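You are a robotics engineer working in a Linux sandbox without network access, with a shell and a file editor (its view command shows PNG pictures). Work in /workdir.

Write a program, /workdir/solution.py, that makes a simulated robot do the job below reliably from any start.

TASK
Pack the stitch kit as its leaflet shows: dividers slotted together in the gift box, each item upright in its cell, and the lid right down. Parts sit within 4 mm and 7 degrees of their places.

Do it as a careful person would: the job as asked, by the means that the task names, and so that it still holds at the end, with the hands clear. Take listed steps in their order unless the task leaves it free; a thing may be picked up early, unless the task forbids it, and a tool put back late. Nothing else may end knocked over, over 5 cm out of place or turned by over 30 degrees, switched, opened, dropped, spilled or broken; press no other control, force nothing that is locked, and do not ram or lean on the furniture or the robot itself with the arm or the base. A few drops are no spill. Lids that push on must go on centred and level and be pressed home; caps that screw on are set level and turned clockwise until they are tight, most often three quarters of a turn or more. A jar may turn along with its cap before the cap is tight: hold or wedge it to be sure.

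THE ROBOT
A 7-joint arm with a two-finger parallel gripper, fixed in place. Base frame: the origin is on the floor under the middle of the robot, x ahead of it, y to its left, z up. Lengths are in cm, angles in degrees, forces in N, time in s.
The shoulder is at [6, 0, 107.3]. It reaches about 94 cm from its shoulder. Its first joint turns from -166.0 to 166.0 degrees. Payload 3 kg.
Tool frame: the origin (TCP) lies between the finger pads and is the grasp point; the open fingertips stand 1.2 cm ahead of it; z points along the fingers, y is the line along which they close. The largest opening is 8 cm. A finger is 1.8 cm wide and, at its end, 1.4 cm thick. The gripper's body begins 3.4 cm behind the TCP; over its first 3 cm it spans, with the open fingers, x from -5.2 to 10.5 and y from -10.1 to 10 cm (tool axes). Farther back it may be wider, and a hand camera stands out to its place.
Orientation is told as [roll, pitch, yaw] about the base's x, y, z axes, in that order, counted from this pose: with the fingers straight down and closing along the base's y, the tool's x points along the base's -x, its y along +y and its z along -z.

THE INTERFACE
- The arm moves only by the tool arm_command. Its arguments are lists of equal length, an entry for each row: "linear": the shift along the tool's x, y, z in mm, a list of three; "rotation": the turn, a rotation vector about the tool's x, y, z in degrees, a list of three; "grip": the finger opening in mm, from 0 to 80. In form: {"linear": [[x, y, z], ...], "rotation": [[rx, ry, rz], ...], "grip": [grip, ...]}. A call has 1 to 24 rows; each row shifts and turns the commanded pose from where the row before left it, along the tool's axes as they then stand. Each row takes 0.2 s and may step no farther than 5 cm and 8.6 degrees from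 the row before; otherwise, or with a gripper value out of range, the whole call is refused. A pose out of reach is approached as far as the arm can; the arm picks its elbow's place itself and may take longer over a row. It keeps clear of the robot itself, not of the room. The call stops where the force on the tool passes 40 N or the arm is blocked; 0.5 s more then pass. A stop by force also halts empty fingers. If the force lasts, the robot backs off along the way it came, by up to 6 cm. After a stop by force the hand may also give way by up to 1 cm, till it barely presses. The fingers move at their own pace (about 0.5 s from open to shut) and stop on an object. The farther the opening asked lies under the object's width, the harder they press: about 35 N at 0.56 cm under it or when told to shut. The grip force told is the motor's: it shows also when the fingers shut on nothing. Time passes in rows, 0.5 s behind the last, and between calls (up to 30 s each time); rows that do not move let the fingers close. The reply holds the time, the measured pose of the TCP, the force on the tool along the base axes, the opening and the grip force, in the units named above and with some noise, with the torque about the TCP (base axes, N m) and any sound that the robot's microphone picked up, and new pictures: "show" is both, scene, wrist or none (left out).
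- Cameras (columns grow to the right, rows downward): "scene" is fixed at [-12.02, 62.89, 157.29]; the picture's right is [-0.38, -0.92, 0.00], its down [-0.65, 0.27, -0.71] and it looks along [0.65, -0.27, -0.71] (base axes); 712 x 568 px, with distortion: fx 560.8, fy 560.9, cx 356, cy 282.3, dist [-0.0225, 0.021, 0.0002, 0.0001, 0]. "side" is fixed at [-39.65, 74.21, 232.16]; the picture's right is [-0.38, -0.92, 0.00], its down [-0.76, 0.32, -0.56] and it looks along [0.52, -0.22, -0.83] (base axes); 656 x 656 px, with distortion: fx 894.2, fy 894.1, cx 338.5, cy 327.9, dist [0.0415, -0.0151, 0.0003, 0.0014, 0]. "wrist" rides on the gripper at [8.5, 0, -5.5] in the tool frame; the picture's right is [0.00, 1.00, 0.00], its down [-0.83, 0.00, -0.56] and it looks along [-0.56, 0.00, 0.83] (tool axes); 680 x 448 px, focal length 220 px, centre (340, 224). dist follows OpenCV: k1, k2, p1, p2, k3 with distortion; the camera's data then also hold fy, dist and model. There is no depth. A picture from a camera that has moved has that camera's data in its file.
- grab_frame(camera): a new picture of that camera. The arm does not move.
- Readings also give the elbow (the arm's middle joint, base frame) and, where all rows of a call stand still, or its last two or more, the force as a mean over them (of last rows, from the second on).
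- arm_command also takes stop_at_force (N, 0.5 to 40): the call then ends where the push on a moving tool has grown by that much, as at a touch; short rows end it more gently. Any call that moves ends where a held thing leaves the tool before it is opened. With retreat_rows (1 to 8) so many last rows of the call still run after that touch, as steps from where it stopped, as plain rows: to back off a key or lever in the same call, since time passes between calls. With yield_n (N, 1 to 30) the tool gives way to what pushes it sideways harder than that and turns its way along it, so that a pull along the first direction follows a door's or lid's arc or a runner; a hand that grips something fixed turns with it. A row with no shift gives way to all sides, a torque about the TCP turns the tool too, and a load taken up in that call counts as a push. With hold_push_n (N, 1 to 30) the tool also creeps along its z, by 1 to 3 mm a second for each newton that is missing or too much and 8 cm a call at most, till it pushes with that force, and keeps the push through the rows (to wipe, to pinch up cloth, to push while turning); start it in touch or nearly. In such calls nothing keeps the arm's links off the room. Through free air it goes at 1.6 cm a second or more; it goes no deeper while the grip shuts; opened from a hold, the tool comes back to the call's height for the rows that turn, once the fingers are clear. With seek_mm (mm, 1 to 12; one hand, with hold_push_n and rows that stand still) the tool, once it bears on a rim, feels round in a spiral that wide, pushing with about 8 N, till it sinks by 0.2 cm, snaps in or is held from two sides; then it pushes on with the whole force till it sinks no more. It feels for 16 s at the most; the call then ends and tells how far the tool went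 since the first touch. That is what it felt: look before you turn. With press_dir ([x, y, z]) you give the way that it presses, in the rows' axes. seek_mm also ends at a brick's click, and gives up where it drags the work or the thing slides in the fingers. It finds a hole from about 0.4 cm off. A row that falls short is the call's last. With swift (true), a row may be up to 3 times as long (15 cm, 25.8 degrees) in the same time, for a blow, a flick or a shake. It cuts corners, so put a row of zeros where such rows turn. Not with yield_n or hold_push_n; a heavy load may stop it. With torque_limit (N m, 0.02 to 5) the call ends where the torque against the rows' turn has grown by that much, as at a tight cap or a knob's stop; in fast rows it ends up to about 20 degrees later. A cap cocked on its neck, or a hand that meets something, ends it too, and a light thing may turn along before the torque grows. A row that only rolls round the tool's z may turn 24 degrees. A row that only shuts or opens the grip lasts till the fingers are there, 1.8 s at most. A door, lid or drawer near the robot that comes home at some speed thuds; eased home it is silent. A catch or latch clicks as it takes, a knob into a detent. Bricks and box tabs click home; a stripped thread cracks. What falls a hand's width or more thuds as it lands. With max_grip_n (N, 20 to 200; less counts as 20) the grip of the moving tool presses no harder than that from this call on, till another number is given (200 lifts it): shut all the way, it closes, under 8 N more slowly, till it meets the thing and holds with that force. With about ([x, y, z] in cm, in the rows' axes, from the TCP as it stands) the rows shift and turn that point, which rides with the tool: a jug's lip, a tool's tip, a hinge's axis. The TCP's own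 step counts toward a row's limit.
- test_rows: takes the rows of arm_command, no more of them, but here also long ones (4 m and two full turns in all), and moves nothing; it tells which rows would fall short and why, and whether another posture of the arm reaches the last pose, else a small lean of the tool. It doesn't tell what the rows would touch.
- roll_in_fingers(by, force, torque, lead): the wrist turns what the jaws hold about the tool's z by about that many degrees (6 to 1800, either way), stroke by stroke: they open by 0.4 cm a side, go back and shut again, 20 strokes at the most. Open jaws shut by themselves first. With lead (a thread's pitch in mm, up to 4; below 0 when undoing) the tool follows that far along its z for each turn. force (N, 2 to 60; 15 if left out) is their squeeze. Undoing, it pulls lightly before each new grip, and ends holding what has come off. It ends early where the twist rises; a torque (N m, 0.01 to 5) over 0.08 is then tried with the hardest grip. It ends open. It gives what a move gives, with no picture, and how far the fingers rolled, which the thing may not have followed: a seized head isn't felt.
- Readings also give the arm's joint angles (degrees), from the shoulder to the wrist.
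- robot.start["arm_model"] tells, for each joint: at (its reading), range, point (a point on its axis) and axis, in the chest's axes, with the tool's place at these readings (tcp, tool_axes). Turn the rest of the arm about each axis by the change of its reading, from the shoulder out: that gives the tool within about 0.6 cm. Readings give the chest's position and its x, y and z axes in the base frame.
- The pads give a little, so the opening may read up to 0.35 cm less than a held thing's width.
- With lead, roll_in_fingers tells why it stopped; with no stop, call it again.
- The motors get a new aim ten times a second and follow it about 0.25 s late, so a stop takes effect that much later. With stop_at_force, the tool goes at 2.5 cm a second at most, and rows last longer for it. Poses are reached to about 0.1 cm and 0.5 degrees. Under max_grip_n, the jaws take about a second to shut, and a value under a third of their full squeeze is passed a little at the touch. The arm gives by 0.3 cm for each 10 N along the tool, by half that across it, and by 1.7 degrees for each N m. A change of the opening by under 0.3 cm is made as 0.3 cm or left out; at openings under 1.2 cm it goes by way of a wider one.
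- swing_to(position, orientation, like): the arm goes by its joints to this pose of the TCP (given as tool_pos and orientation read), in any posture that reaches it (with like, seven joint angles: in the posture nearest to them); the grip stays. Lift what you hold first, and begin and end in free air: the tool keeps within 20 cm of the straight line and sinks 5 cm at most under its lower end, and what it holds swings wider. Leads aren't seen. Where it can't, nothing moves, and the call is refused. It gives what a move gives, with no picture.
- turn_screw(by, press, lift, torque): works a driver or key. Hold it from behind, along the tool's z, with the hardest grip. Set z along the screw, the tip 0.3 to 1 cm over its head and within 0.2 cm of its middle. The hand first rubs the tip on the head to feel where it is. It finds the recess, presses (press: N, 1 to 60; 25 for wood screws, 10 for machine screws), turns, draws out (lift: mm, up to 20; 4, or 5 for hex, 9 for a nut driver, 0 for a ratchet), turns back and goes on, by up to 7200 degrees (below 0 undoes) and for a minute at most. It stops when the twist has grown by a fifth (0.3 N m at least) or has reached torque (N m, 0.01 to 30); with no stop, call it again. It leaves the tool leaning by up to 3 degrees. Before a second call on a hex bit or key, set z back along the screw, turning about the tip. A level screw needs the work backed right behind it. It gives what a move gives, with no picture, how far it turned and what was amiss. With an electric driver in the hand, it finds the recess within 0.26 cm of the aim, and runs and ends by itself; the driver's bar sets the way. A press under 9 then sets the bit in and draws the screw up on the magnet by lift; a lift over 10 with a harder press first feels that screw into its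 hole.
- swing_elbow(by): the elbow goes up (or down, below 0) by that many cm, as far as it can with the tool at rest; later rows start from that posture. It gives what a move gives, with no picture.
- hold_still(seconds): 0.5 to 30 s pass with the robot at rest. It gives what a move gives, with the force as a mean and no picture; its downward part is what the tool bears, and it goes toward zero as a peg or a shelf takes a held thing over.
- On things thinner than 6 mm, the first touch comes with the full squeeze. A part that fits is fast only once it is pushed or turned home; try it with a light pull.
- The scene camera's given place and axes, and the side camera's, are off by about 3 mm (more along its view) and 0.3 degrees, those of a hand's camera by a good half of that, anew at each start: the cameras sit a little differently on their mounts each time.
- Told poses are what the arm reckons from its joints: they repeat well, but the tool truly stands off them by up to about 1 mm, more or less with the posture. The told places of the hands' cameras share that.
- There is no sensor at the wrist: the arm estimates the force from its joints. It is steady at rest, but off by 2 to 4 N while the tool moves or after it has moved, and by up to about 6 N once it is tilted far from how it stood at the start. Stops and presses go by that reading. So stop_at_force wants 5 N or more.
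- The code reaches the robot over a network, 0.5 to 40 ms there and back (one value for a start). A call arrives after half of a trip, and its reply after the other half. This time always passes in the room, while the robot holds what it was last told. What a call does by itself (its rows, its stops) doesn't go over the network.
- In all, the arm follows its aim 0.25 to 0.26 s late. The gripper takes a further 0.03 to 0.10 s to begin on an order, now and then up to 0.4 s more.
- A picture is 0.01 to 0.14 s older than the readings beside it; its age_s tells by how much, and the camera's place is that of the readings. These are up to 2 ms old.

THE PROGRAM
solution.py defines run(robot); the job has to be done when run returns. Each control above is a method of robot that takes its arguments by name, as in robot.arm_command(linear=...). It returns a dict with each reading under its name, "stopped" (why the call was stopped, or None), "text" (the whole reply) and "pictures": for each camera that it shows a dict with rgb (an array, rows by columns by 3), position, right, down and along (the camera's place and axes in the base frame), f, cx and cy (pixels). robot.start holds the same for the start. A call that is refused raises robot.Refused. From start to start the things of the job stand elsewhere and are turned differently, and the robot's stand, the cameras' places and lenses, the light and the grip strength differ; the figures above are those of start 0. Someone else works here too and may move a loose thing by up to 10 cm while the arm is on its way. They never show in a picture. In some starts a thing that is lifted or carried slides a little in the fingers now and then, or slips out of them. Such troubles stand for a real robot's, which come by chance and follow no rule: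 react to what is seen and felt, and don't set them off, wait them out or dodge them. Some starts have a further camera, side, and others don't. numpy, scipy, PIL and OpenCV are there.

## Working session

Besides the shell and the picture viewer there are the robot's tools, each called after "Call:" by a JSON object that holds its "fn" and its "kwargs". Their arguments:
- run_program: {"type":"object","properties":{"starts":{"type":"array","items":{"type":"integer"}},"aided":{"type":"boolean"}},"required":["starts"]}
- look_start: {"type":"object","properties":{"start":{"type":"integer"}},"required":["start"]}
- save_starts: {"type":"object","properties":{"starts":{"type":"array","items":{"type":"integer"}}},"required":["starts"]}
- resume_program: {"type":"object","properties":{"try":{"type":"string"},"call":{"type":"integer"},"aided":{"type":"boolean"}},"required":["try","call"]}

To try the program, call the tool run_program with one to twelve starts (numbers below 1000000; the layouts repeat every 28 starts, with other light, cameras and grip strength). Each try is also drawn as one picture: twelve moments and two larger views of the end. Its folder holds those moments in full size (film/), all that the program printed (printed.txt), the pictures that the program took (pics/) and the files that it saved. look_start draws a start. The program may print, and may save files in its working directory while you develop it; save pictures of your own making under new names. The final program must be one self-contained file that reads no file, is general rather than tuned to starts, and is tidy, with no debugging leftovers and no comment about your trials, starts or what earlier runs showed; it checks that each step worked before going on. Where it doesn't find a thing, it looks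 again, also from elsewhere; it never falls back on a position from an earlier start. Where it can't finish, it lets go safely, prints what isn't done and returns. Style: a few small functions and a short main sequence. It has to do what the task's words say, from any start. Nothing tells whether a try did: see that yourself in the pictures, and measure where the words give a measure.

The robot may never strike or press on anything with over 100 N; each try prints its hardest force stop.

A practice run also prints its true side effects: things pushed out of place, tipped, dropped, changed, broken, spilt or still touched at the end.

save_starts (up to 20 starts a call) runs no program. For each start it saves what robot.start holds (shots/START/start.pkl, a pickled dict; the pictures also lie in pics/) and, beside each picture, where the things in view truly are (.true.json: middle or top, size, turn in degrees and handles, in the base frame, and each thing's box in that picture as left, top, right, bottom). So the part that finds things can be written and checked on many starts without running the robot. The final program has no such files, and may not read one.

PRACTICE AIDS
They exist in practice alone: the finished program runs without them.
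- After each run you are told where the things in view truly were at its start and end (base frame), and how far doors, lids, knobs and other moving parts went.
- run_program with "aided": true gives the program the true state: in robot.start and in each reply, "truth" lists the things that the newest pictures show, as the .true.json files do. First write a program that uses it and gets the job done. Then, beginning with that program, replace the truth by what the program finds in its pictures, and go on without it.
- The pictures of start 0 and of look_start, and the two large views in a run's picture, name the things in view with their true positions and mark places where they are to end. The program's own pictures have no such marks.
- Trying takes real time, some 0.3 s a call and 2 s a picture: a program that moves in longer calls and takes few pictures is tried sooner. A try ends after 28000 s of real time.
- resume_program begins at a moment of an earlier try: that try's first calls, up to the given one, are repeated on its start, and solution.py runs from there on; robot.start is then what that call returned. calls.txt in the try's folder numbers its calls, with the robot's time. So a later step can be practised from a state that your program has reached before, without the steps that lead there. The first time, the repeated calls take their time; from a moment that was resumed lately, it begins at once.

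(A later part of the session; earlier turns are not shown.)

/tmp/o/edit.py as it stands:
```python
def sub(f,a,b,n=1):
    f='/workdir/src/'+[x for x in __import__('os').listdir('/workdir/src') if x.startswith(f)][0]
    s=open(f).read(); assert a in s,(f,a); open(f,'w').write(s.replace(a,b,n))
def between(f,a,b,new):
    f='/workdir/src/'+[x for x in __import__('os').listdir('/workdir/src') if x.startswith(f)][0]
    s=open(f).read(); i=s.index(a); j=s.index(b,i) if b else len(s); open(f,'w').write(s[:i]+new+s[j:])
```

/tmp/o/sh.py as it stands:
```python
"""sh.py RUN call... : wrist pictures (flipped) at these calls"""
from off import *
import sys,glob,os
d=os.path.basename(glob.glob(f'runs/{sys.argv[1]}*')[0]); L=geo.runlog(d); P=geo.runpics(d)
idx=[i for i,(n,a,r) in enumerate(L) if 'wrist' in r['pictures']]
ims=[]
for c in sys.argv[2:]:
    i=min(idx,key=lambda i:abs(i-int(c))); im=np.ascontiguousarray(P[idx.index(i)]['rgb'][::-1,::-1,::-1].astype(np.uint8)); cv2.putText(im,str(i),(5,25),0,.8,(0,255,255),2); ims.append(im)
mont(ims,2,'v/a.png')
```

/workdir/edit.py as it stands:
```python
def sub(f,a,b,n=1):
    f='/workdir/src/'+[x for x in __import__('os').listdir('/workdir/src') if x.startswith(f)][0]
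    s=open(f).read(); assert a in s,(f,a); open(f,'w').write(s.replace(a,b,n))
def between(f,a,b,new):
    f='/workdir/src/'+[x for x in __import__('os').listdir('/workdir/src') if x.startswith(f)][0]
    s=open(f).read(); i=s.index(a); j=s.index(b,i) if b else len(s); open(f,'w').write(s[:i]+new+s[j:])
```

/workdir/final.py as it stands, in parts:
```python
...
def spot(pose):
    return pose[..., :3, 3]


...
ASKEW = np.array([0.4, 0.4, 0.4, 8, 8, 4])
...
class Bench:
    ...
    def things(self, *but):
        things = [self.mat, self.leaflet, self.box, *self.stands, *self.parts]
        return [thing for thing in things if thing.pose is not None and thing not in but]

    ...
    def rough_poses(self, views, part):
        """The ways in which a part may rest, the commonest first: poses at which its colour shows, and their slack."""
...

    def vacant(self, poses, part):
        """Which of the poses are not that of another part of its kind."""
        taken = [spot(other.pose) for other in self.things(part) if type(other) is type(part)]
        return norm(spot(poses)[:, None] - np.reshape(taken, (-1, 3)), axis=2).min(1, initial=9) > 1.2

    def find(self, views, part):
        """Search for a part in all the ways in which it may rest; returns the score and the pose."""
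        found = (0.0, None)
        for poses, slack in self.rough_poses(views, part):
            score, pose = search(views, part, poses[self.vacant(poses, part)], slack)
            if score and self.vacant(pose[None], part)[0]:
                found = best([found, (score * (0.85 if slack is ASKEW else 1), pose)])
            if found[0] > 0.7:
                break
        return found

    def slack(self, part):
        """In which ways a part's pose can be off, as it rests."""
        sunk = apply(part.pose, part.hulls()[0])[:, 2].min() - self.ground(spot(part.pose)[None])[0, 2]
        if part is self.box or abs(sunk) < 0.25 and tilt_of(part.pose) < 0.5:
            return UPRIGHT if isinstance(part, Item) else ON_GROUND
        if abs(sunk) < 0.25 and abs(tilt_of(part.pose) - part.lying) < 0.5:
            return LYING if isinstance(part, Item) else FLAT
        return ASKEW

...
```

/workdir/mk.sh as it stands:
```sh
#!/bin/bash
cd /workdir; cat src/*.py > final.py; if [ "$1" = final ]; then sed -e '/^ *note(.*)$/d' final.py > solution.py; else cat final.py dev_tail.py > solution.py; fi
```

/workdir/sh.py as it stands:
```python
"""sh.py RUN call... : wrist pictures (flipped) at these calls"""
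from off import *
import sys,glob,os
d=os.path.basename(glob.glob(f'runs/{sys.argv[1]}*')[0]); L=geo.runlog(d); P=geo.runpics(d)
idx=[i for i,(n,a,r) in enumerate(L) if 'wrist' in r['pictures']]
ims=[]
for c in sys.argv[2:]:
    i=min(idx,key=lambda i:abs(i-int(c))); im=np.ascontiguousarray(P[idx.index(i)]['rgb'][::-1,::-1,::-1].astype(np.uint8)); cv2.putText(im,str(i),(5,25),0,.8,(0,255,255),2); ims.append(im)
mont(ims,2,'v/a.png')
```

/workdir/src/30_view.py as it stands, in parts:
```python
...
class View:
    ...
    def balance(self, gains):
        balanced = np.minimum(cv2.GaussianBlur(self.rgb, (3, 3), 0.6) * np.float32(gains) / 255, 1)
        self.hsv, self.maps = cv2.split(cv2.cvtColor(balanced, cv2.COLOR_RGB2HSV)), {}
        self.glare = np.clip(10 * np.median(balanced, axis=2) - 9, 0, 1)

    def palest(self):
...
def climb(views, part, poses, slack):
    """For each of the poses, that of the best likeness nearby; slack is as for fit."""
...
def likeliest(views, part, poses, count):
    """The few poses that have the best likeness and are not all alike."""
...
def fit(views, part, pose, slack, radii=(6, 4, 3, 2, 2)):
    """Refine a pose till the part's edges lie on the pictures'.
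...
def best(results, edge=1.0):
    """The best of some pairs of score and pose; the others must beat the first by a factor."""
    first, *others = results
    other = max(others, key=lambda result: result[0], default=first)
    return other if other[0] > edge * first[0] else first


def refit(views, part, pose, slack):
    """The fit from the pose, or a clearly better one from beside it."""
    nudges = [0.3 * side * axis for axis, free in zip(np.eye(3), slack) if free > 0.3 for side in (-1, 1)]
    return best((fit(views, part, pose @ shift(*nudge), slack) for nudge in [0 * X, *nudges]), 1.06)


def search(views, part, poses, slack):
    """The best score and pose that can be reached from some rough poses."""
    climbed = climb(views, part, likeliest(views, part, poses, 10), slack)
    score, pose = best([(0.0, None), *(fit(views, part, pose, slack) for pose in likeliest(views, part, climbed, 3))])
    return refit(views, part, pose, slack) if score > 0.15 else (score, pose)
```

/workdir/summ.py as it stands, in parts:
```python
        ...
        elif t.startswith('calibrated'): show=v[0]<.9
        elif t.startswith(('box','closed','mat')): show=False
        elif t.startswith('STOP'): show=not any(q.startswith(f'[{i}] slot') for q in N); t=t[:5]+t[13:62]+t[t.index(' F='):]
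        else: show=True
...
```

View /workdir/v/c.png

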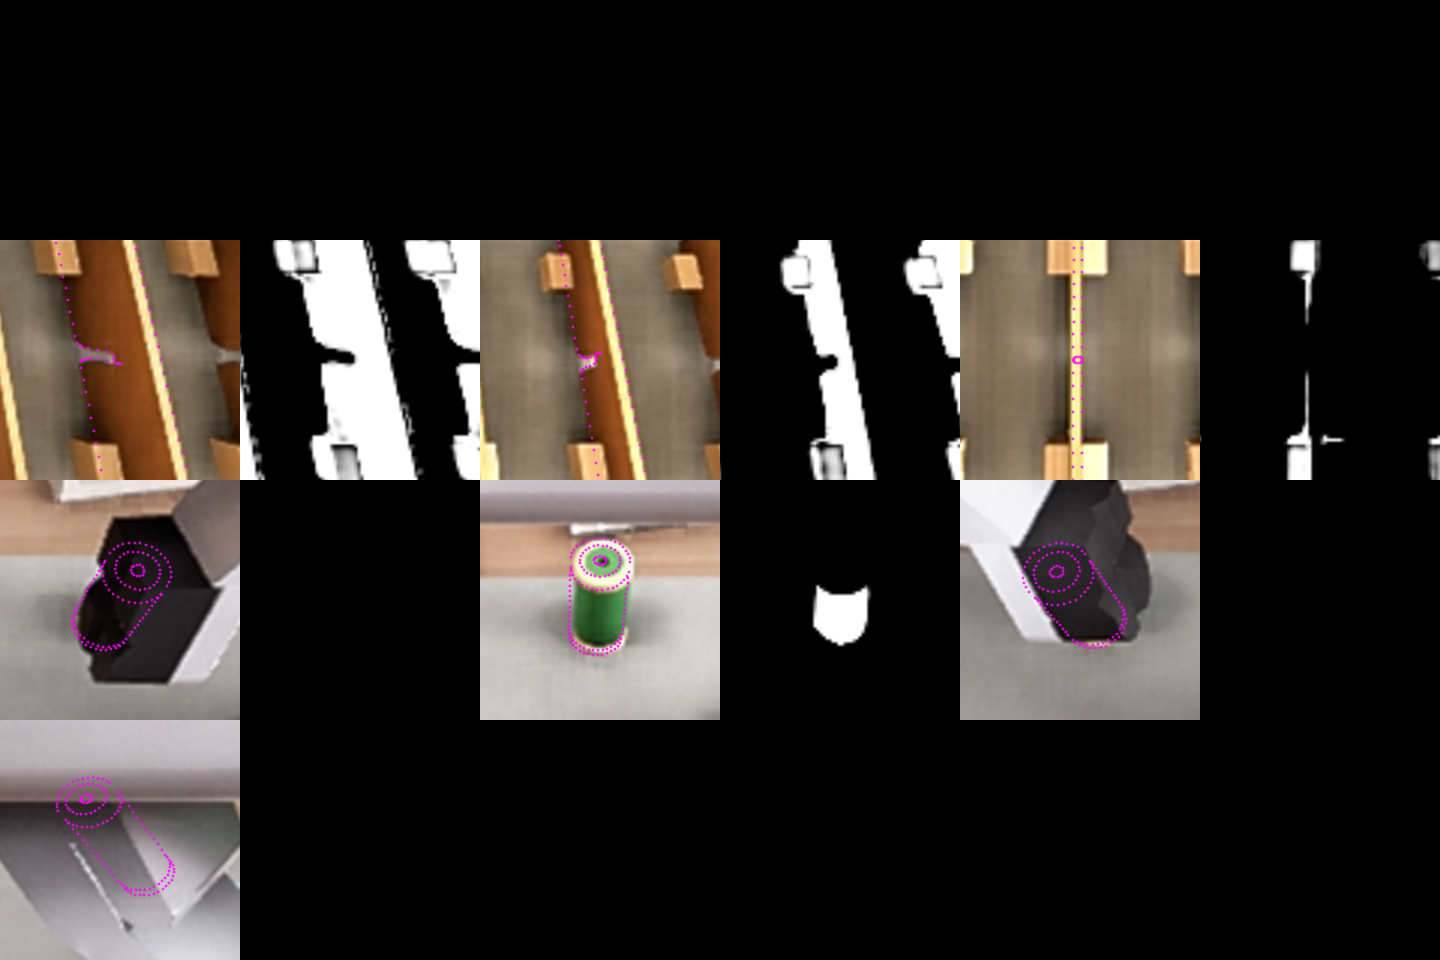

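```bash
cd /workdir && export OMP_NUM_THREADS=1 OPENBLAS_NUM_THREADS=1 && python - <<'E'
from edit import *
between('30','def search(',None,'''def search(views, part, poses, slack, taken=()):
    """The best score and pose that can be reached from some rough poses, apart from the points that are taken."""
    def vacant(poses):
        return norm(spot(poses)[..., None, :] - np.reshape(taken, (-1, 3)), axis=-1).min(-1, initial=9) > 1.2

    poses = climb(views, part, likeliest(views, part, poses[vacant(poses)], 12), slack)
    fits = [fit(views, part, pose, slack) for pose in likeliest(views, part, poses[vacant(poses)], 4)]
    score, pose = best([(0.0, None), *(result for result in fits if vacant(result[1]))])
    return refit(views, part, pose, slack) if score > 0.15 else (score, pose)
''')
between('40','    def vacant','    def slack','''    def find(self, views, part):
        """Search for a part in all the ways in which it may rest; returns the score and the pose."""
        found, taken = (0.0, None), [spot(other.pose) for other in self.things(part) if type(other) is type(part)]
        for poses, slack in self.rough_poses(views, part):
            score, pose = search(views, part, poses, slack, taken)
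            found = best([found, (score * (0.85 if slack is ASKEW else 1), pose)])
            if found[0] > 0.7:
                break
        return found

''')
sub('30','''        self.glare = np.clip(10 * np.median(balanced, axis=2) - 9, 0, 1)
''','''        self.glare = np.clip(10 * np.sort(balanced)[..., 1] - 9, 0, 1)
''')
E
./mk.sh; time python t8.py 020_start15 020_start10
```

```text
020_start10 84s box [ 0.02  0.03  0.03 -0.05] mat [-0.02 -1.47 -0.09] [40. 17.] [0.62] pin 0.49 e18.6 t0/31
020_start15 47s box [-0.02 -0.04 -0.02 -0.01] mat [-0.05 -1.56 -0.  ] [40. 17.] [0.63] tape 0.66 e0.1 t21/23
real	1m35.552s
user	2m23.368s
sys	0m2.663s
```

Call:
{"fn": "run_program", "kwargs": {"starts": [13,17,21,22,23,24,25], "aided": true}}

```text
start 13: the program ran to its end; ended at 652 s after 268 calls; force stops 0; side effects: none; picture: runs/021_start13/film.png
truly, at the start (base frame, cm): teal gift box middle [63.3, 35.0, 77.2], turned -45.0 degrees; long divider middle [53.4, 25.1, 76.4], turned -45.0 degrees; short divider middle [68.9, 15.9, 76.4], turned 45.0 degrees; short divider middle [72.6, 12.2, 76.4], turned 45.0 degrees; short divider middle [76.3, 8.5, 76.4], turned 45.0 degrees; short divider middle [79.9, 4.8, 76.4], turned 45.0 degrees; red thread spool middle [50.0, 68.1, 76.8], turned 165.0 degrees; yellow thread spool middle [53.3, 57.3, 76.8], turned -86.0 degrees; green thread spool middle [39.7, 53.5, 76.8], turned 164.0 degrees; blue thread spool middle [44.0, 63.9, 76.8], turned 43.0 degrees; purple thread spool middle [23.1, 51.1, 76.8], turned -114.0 degrees; black thread spool middle [78.9, 37.3, 76.8], turned 122.0 degrees; pink bead pot middle [34.7, 39.7, 76.7], turned -141.0 degrees; brass thimble middle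 [39.9, 32.1, 76.0], turned 165.0 degrees; orange tape measure middle [35.9, 59.7, 75.7], turned -161.0 degrees; silver pin tin middle [52.0, 49.0, 75.7], turned -82.0 degrees
truly, at the end (base frame, cm): teal gift box middle [63.6, 35.3, 77.2], turned -45.0 degrees; long divider middle [63.7, 35.4, 76.8], turned -45.0 degrees; short divider middle [59.1, 39.9, 76.8], turned 46.0 degrees; short divider middle [68.2, 30.8, 76.8], turned 45.0 degrees; short divider middle [62.1, 36.9, 76.8], turned 46.0 degrees; short divider middle [65.2, 33.9, 76.8], turned 45.0 degrees; red thread spool middle [59.4, 43.2, 77.2], turned 150.0 degrees; yellow thread spool middle [62.5, 40.3, 77.2], turned -86.0 degrees; green thread spool middle [65.6, 37.3, 77.2], turned 149.0 degrees; blue thread spool middle [68.6, 34.3, 77.2], turned 33.0 degrees; purple thread spool middle [71.7, 31.3, 77.2], turned -144.0 degrees; black thread spool middle [67.8, 27.3, 77.2], turned 137.0 degrees; pink bead pot middle [55.5, 39.5, 77.1], turned -156.0 degrees; brass thimble middle [61.6, 33.3, 76.4], turned 165.0 degrees; orange tape measure middle [64.7, 30.4, 76.1], turned -177.0 degrees; silver pin tin middle [58.6, 36.3, 76.1], turned -82.0 degrees
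Not finished, as the lid cannot be found. Not packed: lid

start 17: the program ran to its end; ended at 660 s after 277 calls; force stops 0; side effects: none; picture: runs/021_start17/film.png
truly, at the start (base frame, cm): teal gift box middle [63.3, 27.9, 77.2], turned -45.0 degrees; long divider middle [53.7, 18.4, 76.4], turned -45.0 degrees; short divider middle [69.3, 9.2, 76.4], turned 45.0 degrees; short divider middle [73.0, 5.5, 76.4], turned 45.0 degrees; short divider middle [76.7, 1.8, 76.4], turned 45.0 degrees; short divider middle [80.3, -1.9, 76.4], turned 45.0 degrees; red thread spool middle [35.3, 38.4, 76.8], turned -46.0 degrees; yellow thread spool middle [44.5, 60.4, 76.8], turned -126.0 degrees; green thread spool middle [28.7, 41.6, 76.8], turned 92.0 degrees; blue thread spool middle [60.5, 19.5, 76.8], turned 43.0 degrees; purple thread spool middle [47.2, 41.4, 76.8], turned -178.0 degrees; black thread spool middle [41.7, 56.7, 76.8], turned -141.0 degrees; pink bead pot middle [59.2, 49.0, 76.7], turned -128.0 degrees; brass thimble middle [49.0, 18.9, 76.0], turned -142.0 degrees; orange tape measure middle [37.0, 53.0, 75.7], turned -81.0 degrees; silver pin tin middle [32.0, 49.3, 75.7], turned 171.0 degrees
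truly, at the end (base frame, cm): teal gift box middle [64.2, 27.6, 77.2], turned -46.0 degrees; long divider middle [64.3, 27.6, 76.8], turned -46.0 degrees; short divider middle [68.7, 23.0, 76.8], turned 43.0 degrees; short divider middle [59.8, 32.2, 76.8], turned 44.0 degrees; short divider middle [62.7, 29.1, 76.8], turned 44.0 degrees; short divider middle [65.7, 26.0, 76.8], turned 44.0 degrees; red thread spool middle [60.3, 35.7, 77.2], turned -61.0 degrees; yellow thread spool middle [63.3, 32.7, 77.2], turned -142.0 degrees; green thread spool middle [66.3, 29.5, 77.2], turned 78.0 degrees; blue thread spool middle [69.3, 26.4, 77.2], turned 58.0 degrees; purple thread spool middle [72.2, 23.3, 77.2], turned -178.0 degrees; black thread spool middle [68.3, 19.5, 77.2], turned -156.0 degrees; pink bead pot middle [56.3, 31.8, 77.1], turned -127.0 degrees; brass thimble middle [62.2, 25.7, 76.4], turned -123.0 degrees; orange tape measure middle [65.3, 22.6, 76.1], turned -97.0 degrees; silver pin tin middle [59.2, 28.8, 76.1], turned 156.0 degrees
The kit is packed.

start 21: the program ran to its end; ended at 535 s after 232 calls; force stops 0; side effects: none; picture: runs/021_start21/film.png
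truly, at the start (base frame, cm): teal gift box middle [52.7, 38.5, 77.2], turned -45.0 degrees; long divider middle [43.1, 29.0, 76.4], turned -45.0 degrees; short divider middle [58.7, 19.8, 76.4], turned 45.0 degrees; short divider middle [62.4, 16.1, 76.4], turned 45.0 degrees; short divider middle [66.0, 12.4, 76.4], turned 45.0 degrees; short divider middle [69.7, 8.8, 76.4], turned 45.0 degrees; red thread spool middle [36.9, 28.3, 76.8], turned 40.0 degrees; yellow thread spool middle [24.4, 44.6, 76.8], turned 12.0 degrees; green thread spool middle [19.0, 59.0, 76.8], turned 120.0 degrees; blue thread spool middle [28.2, 64.5, 76.8], turned 153.0 degrees; purple thread spool middle [35.8, 54.2, 76.8], turned -70.0 degrees; black thread spool middle [43.6, 66.7, 76.8], turned 179.0 degrees; pink bead pot middle [37.8, 68.4, 76.7], turned 150.0 degrees; brass thimble middle [30.2, 53.5, 76.0], turned -110.0 degrees; orange tape measure middle [14.9, 54.7, 75.7], turned 112.0 degrees; silver pin tin middle [25.3, 69.2, 75.4], turned 35.0 degrees
truly, at the end (base frame, cm): teal gift box middle [52.9, 38.8, 77.2], turned -45.0 degrees; long divider middle [52.9, 38.8, 76.8], turned -45.0 degrees; short divider middle [48.3, 43.4, 76.8], turned 45.0 degrees; short divider middle [57.5, 34.2, 76.8], turned 44.0 degrees; short divider middle [54.4, 37.3, 76.8], turned 45.0 degrees; short divider middle [51.4, 40.3, 76.8], turned 45.0 degrees; red thread spool middle [48.8, 46.7, 77.2], turned 40.0 degrees; yellow thread spool middle [51.8, 43.8, 77.2], turned -18.0 degrees; green thread spool middle [54.8, 40.7, 77.2], turned 90.0 degrees; blue thread spool middle [57.9, 37.7, 77.2], turned 124.0 degrees; purple thread spool middle [60.9, 34.7, 77.2], turned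 -85.0 degrees; black thread spool middle [57.0, 30.8, 77.2], turned 164.0 degrees; pink bead pot middle [44.8, 42.9, 77.1], turned 135.0 degrees; brass thimble middle [50.8, 36.8, 76.4], turned -124.0 degrees; orange tape measure middle [53.9, 33.7, 76.1], turned 82.0 degrees; silver pin tin middle [48.0, 39.9, 76.1], turned -56.0 degrees
The kit is packed.

start 22: the program ran to its end; ended at 529 s after 227 calls; force stops 0; side effects: none; picture: runs/021_start22/film.png
truly, at the start (base frame, cm): teal gift box middle [56.2, 42.1, 77.2], turned -45.0 degrees; long divider middle [46.7, 32.5, 76.4], turned -45.0 degrees; short divider middle [62.2, 23.3, 76.4], turned 45.0 degrees; short divider middle [65.9, 19.6, 76.4], turned 45.0 degrees; short divider middle [69.6, 16.0, 76.4], turned 45.0 degrees; short divider middle [73.3, 12.3, 76.4], turned 45.0 degrees; red thread spool middle [49.8, 24.6, 76.8], turned -118.0 degrees; yellow thread spool middle [32.2, 66.0, 76.8], turned -130.0 degrees; green thread spool middle [35.3, 56.3, 76.8], turned 69.0 degrees; blue thread spool middle [29.4, 58.3, 76.8], turned -40.0 degrees; purple thread spool middle [33.5, 41.5, 76.8], turned 23.0 degrees; black thread spool middle [38.6, 60.2, 76.8], turned 44.0 degrees; pink bead pot middle [40.0, 67.4, 76.7], turned -77.0 degrees; brass thimble middle [55.2, 18.2, 76.0], turned -23.0 degrees; orange tape measure middle [37.7, 50.0, 75.7], turned 72.0 degrees; silver pin tin middle [27.6, 46.5, 75.7], turned 52.0 degrees
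truly, at the end (base frame, cm): teal gift box middle [56.4, 42.1, 77.2], turned -46.0 degrees; long divider middle [56.5, 42.1, 76.8], turned -46.0 degrees; short divider middle [52.0, 46.7, 76.8], turned 44.0 degrees; short divider middle [61.0, 37.5, 76.8], turned 44.0 degrees; short divider middle [55.0, 43.6, 76.8], turned 44.0 degrees; short divider middle [57.9, 40.6, 76.8], turned 44.0 degrees; red thread spool middle [52.5, 50.3, 77.2], turned -103.0 degrees; yellow thread spool middle [55.5, 47.1, 77.2], turned -161.0 degrees; green thread spool middle [58.4, 44.0, 77.2], turned 54.0 degrees; blue thread spool middle [61.4, 41.0, 77.2], turned -70.0 degrees; purple thread spool middle [64.4, 37.9, 77.2], turned 8.0 degrees; black thread spool middle [60.5, 34.0, 77.2], turned 29.0 degrees; pink bead pot middle [48.5, 46.4, 77.1], turned -92.0 degrees; brass thimble middle [54.5, 40.2, 76.4], turned 2.0 degrees; orange tape measure middle [57.4, 37.1, 76.1], turned 56.0 degrees; silver pin tin middle [51.5, 43.3, 76.1], turned 33.0 degrees
The kit is packed.

start 23: the program ran to its end; ended at 544 s after 236 calls; force stops 0; side effects: none; picture: runs/021_start23/film.png
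truly, at the start (base frame, cm): teal gift box middle [59.8, 38.5, 77.2], turned -45.0 degrees; long divider middle [50.2, 29.0, 76.4], turned -45.0 degrees; short divider middle [65.8, 19.8, 76.4], turned 45.0 degrees; short divider middle [69.4, 16.1, 76.4], turned 45.0 degrees; short divider middle [73.1, 12.4, 76.4], turned 45.0 degrees; short divider middle [76.8, 8.8, 76.4], turned 45.0 degrees; red thread spool middle [42.0, 62.9, 76.8], turned -17.0 degrees; yellow thread spool middle [46.2, 40.2, 76.8], turned -133.0 degrees; green thread spool middle [52.9, 67.0, 76.8], turned 55.0 degrees; blue thread spool middle [48.7, 24.3, 76.8], turned -159.0 degrees; purple thread spool middle [41.2, 33.1, 76.8], turned 116.0 degrees; black thread spool middle [31.1, 56.6, 76.8], turned 124.0 degrees; pink bead pot middle [75.4, 40.0, 76.7], turned -118.0 degrees; brass thimble middle [45.0, 50.5, 76.0], turned 43.0 degrees; orange tape measure middle [38.9, 68.7, 75.7], turned -21.0 degrees; silver pin tin middle [54.0, 31.0, 75.7], turned -125.0 degrees
truly, at the end (base frame, cm): teal gift box middle [60.0, 38.7, 77.2], turned -45.0 degrees; long divider middle [60.1, 38.7, 76.8], turned -45.0 degrees; short divider middle [61.5, 37.2, 76.8], turned 45.0 degrees; short divider middle [55.6, 43.2, 76.8], turned 46.0 degrees; short divider middle [58.5, 40.2, 76.8], turned 45.0 degrees; short divider middle [64.6, 34.0, 76.8], turned 45.0 degrees; red thread spool middle [55.8, 46.8, 77.2], turned -33.0 degrees; yellow thread spool middle [59.0, 43.7, 77.2], turned -133.0 degrees; green thread spool middle [62.0, 40.6, 77.2], turned 39.0 degrees; blue thread spool middle [65.1, 37.7, 77.2], turned -145.0 degrees; purple thread spool middle [68.1, 34.5, 77.2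], turned 115.0 degrees; black thread spool middle [64.2, 30.6, 77.2], turned 109.0 degrees; pink bead pot middle [52.0, 42.8, 77.1], turned -103.0 degrees; brass thimble middle [58.1, 36.7, 76.4], turned 43.0 degrees; orange tape measure middle [61.1, 33.6, 76.1], turned -36.0 degrees; silver pin tin middle [55.2, 39.8, 76.1], turned -52.0 degrees
The kit is packed.

start 24: the program ran to its end; ended at 521 s after 228 calls; force stops 0; side effects: none; picture: runs/021_start24/film.png
truly, at the start (base frame, cm): teal gift box middle [56.2, 27.9, 77.2], turned -45.0 degrees; long divider middle [46.7, 18.4, 76.4], turned -45.0 degrees; short divider middle [62.2, 9.2, 76.4], turned 45.0 degrees; short divider middle [65.9, 5.5, 76.4], turned 45.0 degrees; short divider middle [69.6, 1.8, 76.4], turned 45.0 degrees; short divider middle [73.3, -1.9, 76.4], turned 45.0 degrees; red thread spool middle [36.4, 36.4, 76.8], turned 131.0 degrees; yellow thread spool middle [28.6, 40.3, 76.8], turned 29.0 degrees; green thread spool middle [34.7, 55.4, 76.8], turned 62.0 degrees; blue thread spool middle [40.6, 45.2, 76.8], turned 109.0 degrees; purple thread spool middle [31.7, 28.7, 76.8], turned 167.0 degrees; black thread spool middle [38.1, 58.6, 76.8], turned -132.0 degrees; pink bead pot middle [44.1, 57.3, 76.7], turned -1.0 degrees; brass thimble middle [20.2, 38.6, 76.0], turned 144.0 degrees; orange tape measure middle [26.1, 48.3, 75.7], turned -72.0 degrees; silver pin tin middle [33.4, 43.6, 75.7], turned -62.0 degrees
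truly, at the end (base frame, cm): teal gift box middle [56.3, 28.3, 77.2], turned -45.0 degrees; long divider middle [56.3, 28.4, 76.8], turned -45.0 degrees; short divider middle [57.8, 26.9, 76.8], turned 44.0 degrees; short divider middle [60.8, 23.8, 76.8], turned 44.0 degrees; short divider middle [54.8, 29.9, 76.8], turned 45.0 degrees; short divider middle [51.8, 33.0, 76.8], turned 45.0 degrees; red thread spool middle [52.2, 36.5, 77.2], turned 131.0 degrees; yellow thread spool middle [55.2, 33.4, 77.2], turned 14.0 degrees; green thread spool middle [58.2, 30.3, 77.2], turned 47.0 degrees; blue thread spool middle [61.3, 27.3, 77.2], turned 94.0 degrees; purple thread spool middle [64.3, 24.2, 77.2], turned 167.0 degrees; black thread spool middle [60.3, 20.2, 77.2], turned -147.0 degrees; pink bead pot middle [48.3, 32.6, 77.1], turned -16.0 degrees; brass thimble middle [54.4, 26.4, 76.4], turned 115.0 degrees; orange tape measure middle [57.3, 23.4, 76.1], turned -102.0 degrees; silver pin tin middle [51.3, 29.5, 76.1], turned -77.0 degrees
The kit is packed.

start 25: the program ran to its end; ended at 550 s after 239 calls; force stops 0; side effects: none; picture: runs/021_start25/film.png
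truly, at the start (base frame, cm): teal gift box middle [56.2, 27.9, 77.2], turned -45.0 degrees; long divider middle [46.7, 18.4, 76.4], turned -45.0 degrees; short divider middle [62.2, 9.2, 76.4], turned 45.0 degrees; short divider middle [65.9, 5.5, 76.4], turned 45.0 degrees; short divider middle [69.6, 1.8, 76.4], turned 45.0 degrees; short divider middle [73.3, -1.9, 76.4], turned 45.0 degrees; red thread spool middle [46.5, 47.3, 76.8], turned 73.0 degrees; yellow thread spool middle [26.0, 58.7, 75.4], turned 49.0 degrees; green thread spool middle [33.0, 31.7, 76.8], turned -27.0 degrees; blue thread spool middle [41.3, 31.1, 76.8], turned 83.0 degrees; purple thread spool middle [47.2, 55.4, 76.8], turned 76.0 degrees; black thread spool middle [35.9, 24.4, 76.8], turned -74.0 degrees; pink bead pot middle [21.1, 48.1, 76.7], turned -22.0 degrees; brass thimble middle [33.3, 57.3, 76.0], turned 37.0 degrees; orange tape measure middle [37.6, 51.3, 75.7], turned 134.0 degrees; silver pin tin middle [27.0, 34.1, 75.7], turned -37.0 degrees
truly, at the end (base frame, cm): teal gift box middle [56.5, 28.2, 77.2], turned -45.0 degrees; long divider middle [56.5, 28.3, 76.8], turned -45.0 degrees; short divider middle [58.1, 26.7, 76.8], turned 45.0 degrees; short divider middle [61.1, 23.7, 76.8], turned 45.0 degrees; short divider middle [55.0, 29.8, 76.8], turned 46.0 degrees; short divider middle [52.0, 32.8, 76.8], turned 46.0 degrees; red thread spool middle [52.5, 36.3, 77.2], turned 73.0 degrees; yellow thread spool middle [55.4, 33.2, 77.2], turned -7.0 degrees; green thread spool middle [58.5, 30.2, 77.2], turned -26.0 degrees; blue thread spool middle [61.5, 27.0, 77.2], turned 84.0 degrees; purple thread spool middle [64.6, 24.0, 77.2], turned 60.0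 degrees; black thread spool middle [60.6, 20.1, 77.2], turned -75.0 degrees; pink bead pot middle [48.5, 32.3, 77.1], turned -52.0 degrees; brass thimble middle [54.6, 26.2, 76.4], turned 22.0 degrees; orange tape measure middle [57.6, 23.2, 76.1], turned 119.0 degrees; silver pin tin middle [51.5, 29.3, 76.1], turned -53.0 degrees
The kit is packed.
```

```bash
cd /workdir && export OMP_NUM_THREADS=1 OPENBLAS_NUM_THREADS=1 && sed -i "s/elif t.startswith(('box','closed','mat')): show=False/elif t.startswith(('box','closed','mat','lid plan','pressed')): show=False/; s/show=not any(q.startswith(f'\[{i}\] slot') for q in N)/show=not any(q.startswith((f'[{i}] slot',f'[{i}] lid ',f'[{i}] pressed',f'[{i}] put down')) for q in N)/" summ.py && python summ.py 021
```

```text
== 021_start13 269 calls Not finished, as the lid cannot be found. Not packed: lid
 [206] STOP in row 6: the held thing left the tool; the comma F=[0.2, -0.3, 2.0] z=[46.73, 28.27, 83.39]
 [206] LOST white tin
 [218] STOP in row 4: the held thing left the tool; the comma F=[1.1, -1.3, 1.3] z=[50.1, 35.52, 83.36]
 [218] LOST white tin
 [239] take lid -0.11 [ 0 2.66 1.15 0 23.49 178.46]
 [247] lid 1.38 [ 0.09 0.26 -1.36 -0.1 0.18 -0.23]
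 [249] STOP in row 5: the held thing left the tool; the comma F=[1.9, 0.1, 1.4] z=[57.86, 29.25, 84.65]
 [249] LOST lid
 [255] follow gift box 0.28 [-0.09 -0.04 -0.01 0 0 -0.33]
 [255] then 0.28 [-0.09 -0.04 -0.01 0 0 -0.33]
 [261] follow gift box 0.27 [-0.01 0.03 -0.02 0 0. 0.17]
 [261] then 0.27 [-0.01 0.03 -0.02 0 0. 0.17]
 [261] found lid 0.28 [ 0.04 -6.76 -0.26] 26.01
== 021_start17 278 calls The kit is packed.
 [69] STOP in row 5: the force on the tool changed by as muc F=[1.0, 2.0, -0.1] z=[60.77, 34.46, 78.57]
 [87]   truth: teal gift box moved [ 0.6 -0.5  0. ] tilt 0 yaw -46.0
 [90] follow gift box 0.82 [ 0.76 -0.02 0.03 0 0 -0.02]
 [90] then 0.82 [ 0.76 -0.02 0.03 0 0 -0.02]
 [90] inspect short divider 0.33 [-0.76 11.37 2.9 56.44 1.99 0.29]
 [92] follow short divider 0.14 [ 0.21 -0.03 -0.16 2.39 -1.8 0.64]
 [92] then 0.33 [ 0.69 -5.73 7.83 57.8 5.61 -0.23]
 [207] STOP in row 3: the held thing left the tool; the comma F=[1.1, 0.5, -0.4] z=[59.17, 48.98, 82.56]
 [207] LOST bead pot
 [250] take lid 0.03 [ 0 2.66 1.15 0 23.49 178.46]
 [253] STOP in row 5: the held thing left the tool; the comma F=[-0.3, 1.8, 0.1] z=[81.94, 11.03, 84.27]
 [254] LOST lid
 [272] lid 0.27 [ 0.13 -0.02 -0.26 -0.36 -0.6 -0.15]
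 [276] lid on 0.58 [ 0.11 -0.03 -0.02 -0.28 0.02 -0.77]
== 021_start21 233 calls The kit is packed.
 [9] found pin tin 0.63 [-41.17 2.32 -4.12] 26.24 ERR 0.1 truetilt 23
 [143] plan pin tin 13.00
 [144] follow pin tin 0.76 [ 0.5 0.11 -0.56 -1.02 -4.4 -0.26]
 [144] then 0.76 [ 0.5 0.11 -0.56 -1.02 -4.4 -0.26]
 [144] plan pin tin 14.50
 [147]   truth: in hand silver pin tin off [ 0.46 -0.01 -0.7 ] tilt 23
 [148]   truth: in hand silver pin tin off [ 0.43 -0.   -0.62] tilt 23
 [149]   truth: in hand silver pin tin off [ 0.53  0.09 -0.56] tilt 1
 [150]   truth: in hand silver pin tin off [ 0.47  0.05 -0.57] tilt 1
 [151]   truth: in hand silver pin tin off [ 0.43  0.06 -0.62] tilt 1
 [154] inspect pin tin 0.77 [-0.03 -0.5 -0.01 0 0. 0 ]
 [156] STOP in row 10: the force on the tool changed by as mu F=[1.1, -0.9, -0.8] z=[47.32, 39.31, 78.14]
 [158] nudged [0.38 0.34 0 ] [-2.6, -2.2, 7.9] [47.8, 39.69, 78.14]
 [163] take tape measure -0.21 [ 0 0. 1.35 0 0 0 ]
 [227] lid 0.11 [ 0.09 0.11 -0.11 -0.51 -0.21 -0.02]
 [231] lid on 0.76 [-0.07 0.19 -0.01 -0.43 0.06 -0.29]
== 021_start22 228 calls The kit is packed.
 [222] lid 0.25 [ 0.04 0.04 -0.25 -0.27 -0.48 0.39]
 [226] lid on 0.84 [ 0.12 -0.02 -0.02 -0.17 0.06 -0.81]
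== 021_start23 237 calls The kit is packed.
 [147]   truth: silver pin tin moved [-6.7  1.9  0. ] tilt 0 yaw -127.0
 [148]   truth: silver pin tin moved [-1.1  0.3  0. ] tilt 0 yaw -127.0
 [149] LOST pin tin
 [153] follow pin tin 0.04 [ 0.74 0.19 0 0 0 0. ]
 [153] then 0.45 [ -5.71 5.67 0.01 0 0 -75.22]
 [223] take lid 0.02 [ 0 2.66 1.15 0 23.49 178.46]
 [231] lid -0.07 [ 0 -0.02 0.07 0.35 0.31 0.39]
 [235] lid on 0.82 [ 0.19 0.34 -0.03 -0.65 -0.08 -0.28]
== 021_start24 229 calls The kit is packed.
 [223] lid 0.15 [ 0.01 0.09 -0.16 -1. -0.09 -0.03]
 [227] lid on 0.82 [-0.05 0.23 -0.04 -0.37 0.15 -0.02]
== 021_start25 240 calls The kit is packed.
 [9] found yellow spool 0.71 [-43.16 0.38 -4.1 ] 90.00 ERR 0.1 truetilt 90
 [123] plan yellow spool 21.37
 [124] plan yellow spool 21.14
 [126] take yellow spool 0.02 [ -0.59 0 1.56 0 -36. 0 ]
 [131] put down yellow spool -0.02 0 [40.32 40.32 76.84 0 0. 49.59]
 [234] lid 0.03 [ 0.02 0.02 -0.03 -0.2 -0.01 0.17]
 [238] lid on 0.82 [-0.06 0.12 -0.05 -0.35 0.02 -0.06]
```

```bash
cd /workdir && export OMP_NUM_THREADS=1 OPENBLAS_NUM_THREADS=1 && awk -F'[][]' '$2>=200 && $2<=268' runs/021_start13/notes.txt | cut -c1-170 | grep -v "plan\|closed"; python sh.py 021_start13 207 214 243 249 253 254
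```

```text
[200] follow gift box 0.80 [-0.01  0.01  0.02 -0.   -0.   -0.04]
[200]    then 0.80 [-0.01  0.01  0.02 -0.   -0.   -0.04]
[200] inspect black spool 0.56 [ 0.   -0.    0.02  0.   -0.   -0.  ]
[201] follow white tin 0.85 [ 0.05  0.04 -0.01 -0.   -0.    0.  ]
[203] take white tin 0.06 [ 0.    0.    1.35  0.   -0.    0.  ] [  37.79   45.54   77.13   90.69 -155.48    0.  ]
[206] STOP stopped in row 6: the held thing left the tool; the commanded pose is now the measured one F=[0.2, -0.3, 2.0] z=[46.73, 28.27, 83.39]
[206] LOST white tin
[212] follow gift box 0.76 [-0.05  0.08 -0.03 -0.   -0.   -0.01]
[212]    then 0.76 [-0.05  0.08 -0.03 -0.   -0.   -0.01]
[212] found white tin 0.86 [-13.87 -14.76  -3.75] 0.00
[213] follow white tin 0.83 [ 0.02  0.   -0.01  0.   -0.    0.  ]
[215] take white tin 0.08 [ 0.    0.    1.35  0.   -0.    0.  ] [  43.54   34.7    77.15    0.81 -180.      0.  ]
[218] STOP stopped in row 4: the held thing left the tool; the commanded pose is now the measured one F=[1.1, -1.3, 1.3] z=[50.1, 35.52, 83.36]
[218] LOST white tin
[224] follow gift box 0.75 [ 0.02  0.   -0.02 -0.   -0.   -0.03]
[224]    then 0.75 [ 0.02  0.   -0.02 -0.   -0.   -0.03]
[224] found white tin 0.87 [-12.13 -12.74  -3.75] 0.00
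[225] follow white tin 0.81 [ 0.07  0.03 -0.    0.   -0.    0.  ]
[227] take white tin -0.02 [ 0.    0.    1.35  0.   -0.    0.  ] [  46.18   35.     77.14  110.17 -142.35    0.  ]
[230] held white tin 0.62 0.35 [ 0.8   0.01 -0.99 -0.01 10.66  0.09] 
[230] follow gift box 0.60 [ 0.03 -0.04  0.03  0.   -0.    0.08]
[230]    then 0.60 [ 0.03 -0.04  0.03  0.   -0.    0.08]
[232] drop white tin 0.02 [-0.03  0.02  1.32 -0.08 -0.08 89.94]
[235] follow gift box 0.72 [-0.01 -0.    0.01 -0.   -0.   -0.04]
[235]    then 0.72 [-0.01 -0.    0.01 -0.   -0.   -0.04]
[235] inspect white tin 0.84 [-0.01 -0.05  0.01  0.   -0.   -0.  ]
[236] follow gift box 0.74 [ 0.   -0.01  0.    0.   -0.   -0.02]
[236]    then 0.74 [ 0.   -0.01  0.    0.   -0.   -0.02]
[237] follow lid 0.72 [-0.05  0.13 -0.01  0.   -0.    0.03]
[239] take lid -0.11 [  0.     2.66   1.15   0.    23.49 178.46] [ 84.82  18.92  78.    66.37 159.75  21.03]
[243] held lid 0.27 0.70 [-0.39 -0.09 -0.04 -3.82  1.5  -0.88] 
[243] follow gift box 0.42 [-0.04  0.04  0.02  0.    0.    0.01]
[243]    then 0.42 [-0.04  0.04  0.02  0.    0.    0.01]
[247] STOP stopped in row 5: the force on the tool changed by as much as was asked; the commanded pose now lies on the row's line, as far along as the tool got F=[0.4, 0.
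[247] lid 1.38 [ 0.09  0.26 -1.36 -0.1   0.18 -0.23]
[249] STOP stopped in row 5: the held thing left the tool; the commanded pose is now the measured one F=[1.9, 0.1, 1.4] z=[57.86, 29.25, 84.65]
[249] LOST lid
[255] follow gift box 0.28 [-0.09 -0.04 -0.01  0.   -0.   -0.33]
[255]    then 0.28 [-0.09 -0.04 -0.01  0.   -0.   -0.33]
[261] follow gift box 0.27 [-0.01  0.03 -0.02  0.    0.    0.17]
[261]    then 0.27 [-0.01  0.03 -0.02  0.    0.    0.17]
[261] found lid 0.28 [ 0.04 -6.76 -0.26] 26.01
[267] follow gift box 0.39 [ 0.02 -0.   -0.01  0.   -0.    0.07]
[267]    then 0.39 [ 0.02 -0.   -0.01  0.   -0.    0.07]
```

View /workdir/v/a.png

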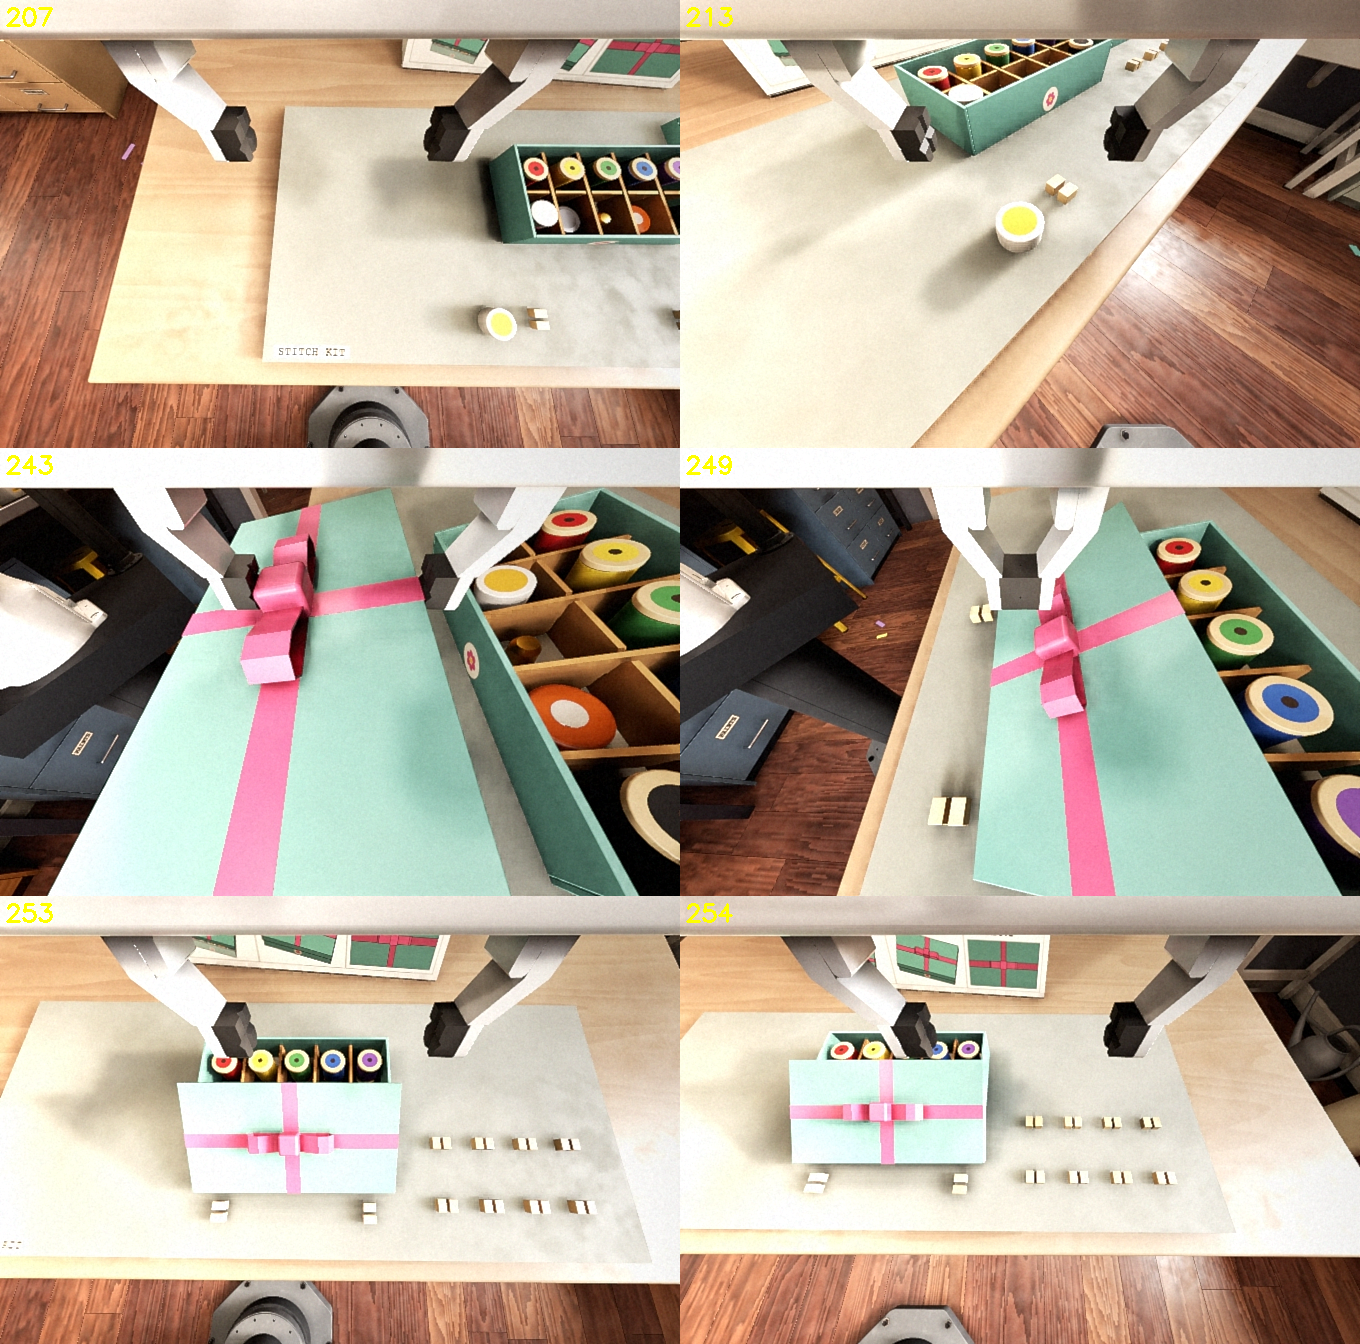

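```bash
cd /workdir && export OMP_NUM_THREADS=1 OPENBLAS_NUM_THREADS=1 && cat t17.py; ls shots | head -40 | tr '\n' ' '; awk -F'[][]' '$2>=78 && $2<=104' runs/021_start17/notes.txt | cut -c1-170 | grep -v "plan\|closed\|then"; python sh.py 021_start17 80 83 90 92
```

```text
"""lid plans on all layouts"""
from off import *
import json
for s in range(28):
    T={}
    for cam in ('scene','side','wrist'):
        try: t=json.load(open(f'shots/{s}/pics/000_{cam}.true.json'))
        except Exception: continue
        t=t if isinstance(t,list) else t['things']
        for x in t: T[x['name'],tuple(x['centre'])]=x
    T=list(T.values())
    w=Worker.__new__(Worker); b=w.bench=Bench(); w.load=None
    b.box.pose=tp([x for x in T if 'box' in x['name']][0])@shift(z=2.3); b.mat.pose=b.box.pose@shift(0,-1.6,-4.6)
    b.lid.pose=b.box.pose@shift(26.4,6.8,-4.6+1.9)
    for d,x in zip(b.dividers[1:],[x for x in T if 'short' in x['name']]): d.pose=tp(x); b.stands.append(Stand(d)); d.pose=None
    h=lid_plan(w,b.lid)
    print(s,round(norm((spot(b.lid.pose)-SHOULDER)[:2]),1),h and (h.width,pv(h.grip@DOWN)[:3],np.degrees(np.arcsin(h.grip[:2,2])),norm(wrist_of(b.lid.pose@h.grip)-SHOULDER).round(1),w.room((b.lid.pose@h.grip)[None],h.width+PLAY,b.lid,b.mat)),local(b.box.pose,spot(b.stands[0].pose)),rotation_vector(inv(b.box.pose)@b.stands[0].pose)[2].round())
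0 1 10 11 12 13 14 15 16 17 18 19 2 20 21 22 23 24 25 26 27 3 4 5 6 7 8 9 [79] held short divider 0.27 0.39 [ 0.01  0.03 -0.04  0.    0.27 -0.04] 
[79] follow gift box 0.75 [-0.01 -0.02  0.   -0.    0.    0.05]
[81] held short divider 0.27 0.37 [ 0.02  0.02 -0.   -0.    0.01  0.31] 
[81] follow gift box 0.58 [ 0.05  0.03 -0.04 -0.   -0.    0.04]
[81] follow long divider 0.53 [-0.12  0.02 -0.   -0.    0.   -0.08]
[86] slot 0.12 -0.01 [-0.08 -0.02 -0.12  0.2   0.18 -0.1 ]
[89] follow gift box 0.51 [ 0.    0.17 -0.   -0.    0.   -0.27]
[90] follow gift box 0.82 [ 0.76 -0.02  0.03 -0.    0.   -0.02]
[90] inspect short divider 0.33 [-0.76 11.37  2.9  56.44  1.99  0.29]
[92] follow short divider 0.14 [ 0.21 -0.03 -0.16  2.39 -1.8   0.64]
[98] follow gift box 0.80 [-0.01  0.01  0.03 -0.    0.   -0.02]
[98] found short divider 0.49 [ 6.36 -0.   -2.59] 0.00
[99] follow short divider 0.60 [ 0.14 -0.02 -0.   -0.    0.   -0.05]
[101] take short divider 0.03 [ 2.6  0.   1.3  0.  -0.   0. ] [ 70.28  25.24  78.25 -79.41 161.54  -0.  ]
[104] held short divider 0.27 0.53 [-0.12  0.01 -0.04  0.    0.26  0.01] 
[104] follow gift box 0.76 [-0.02 -0.01 -0.02 -0.    0.    0.02]
```

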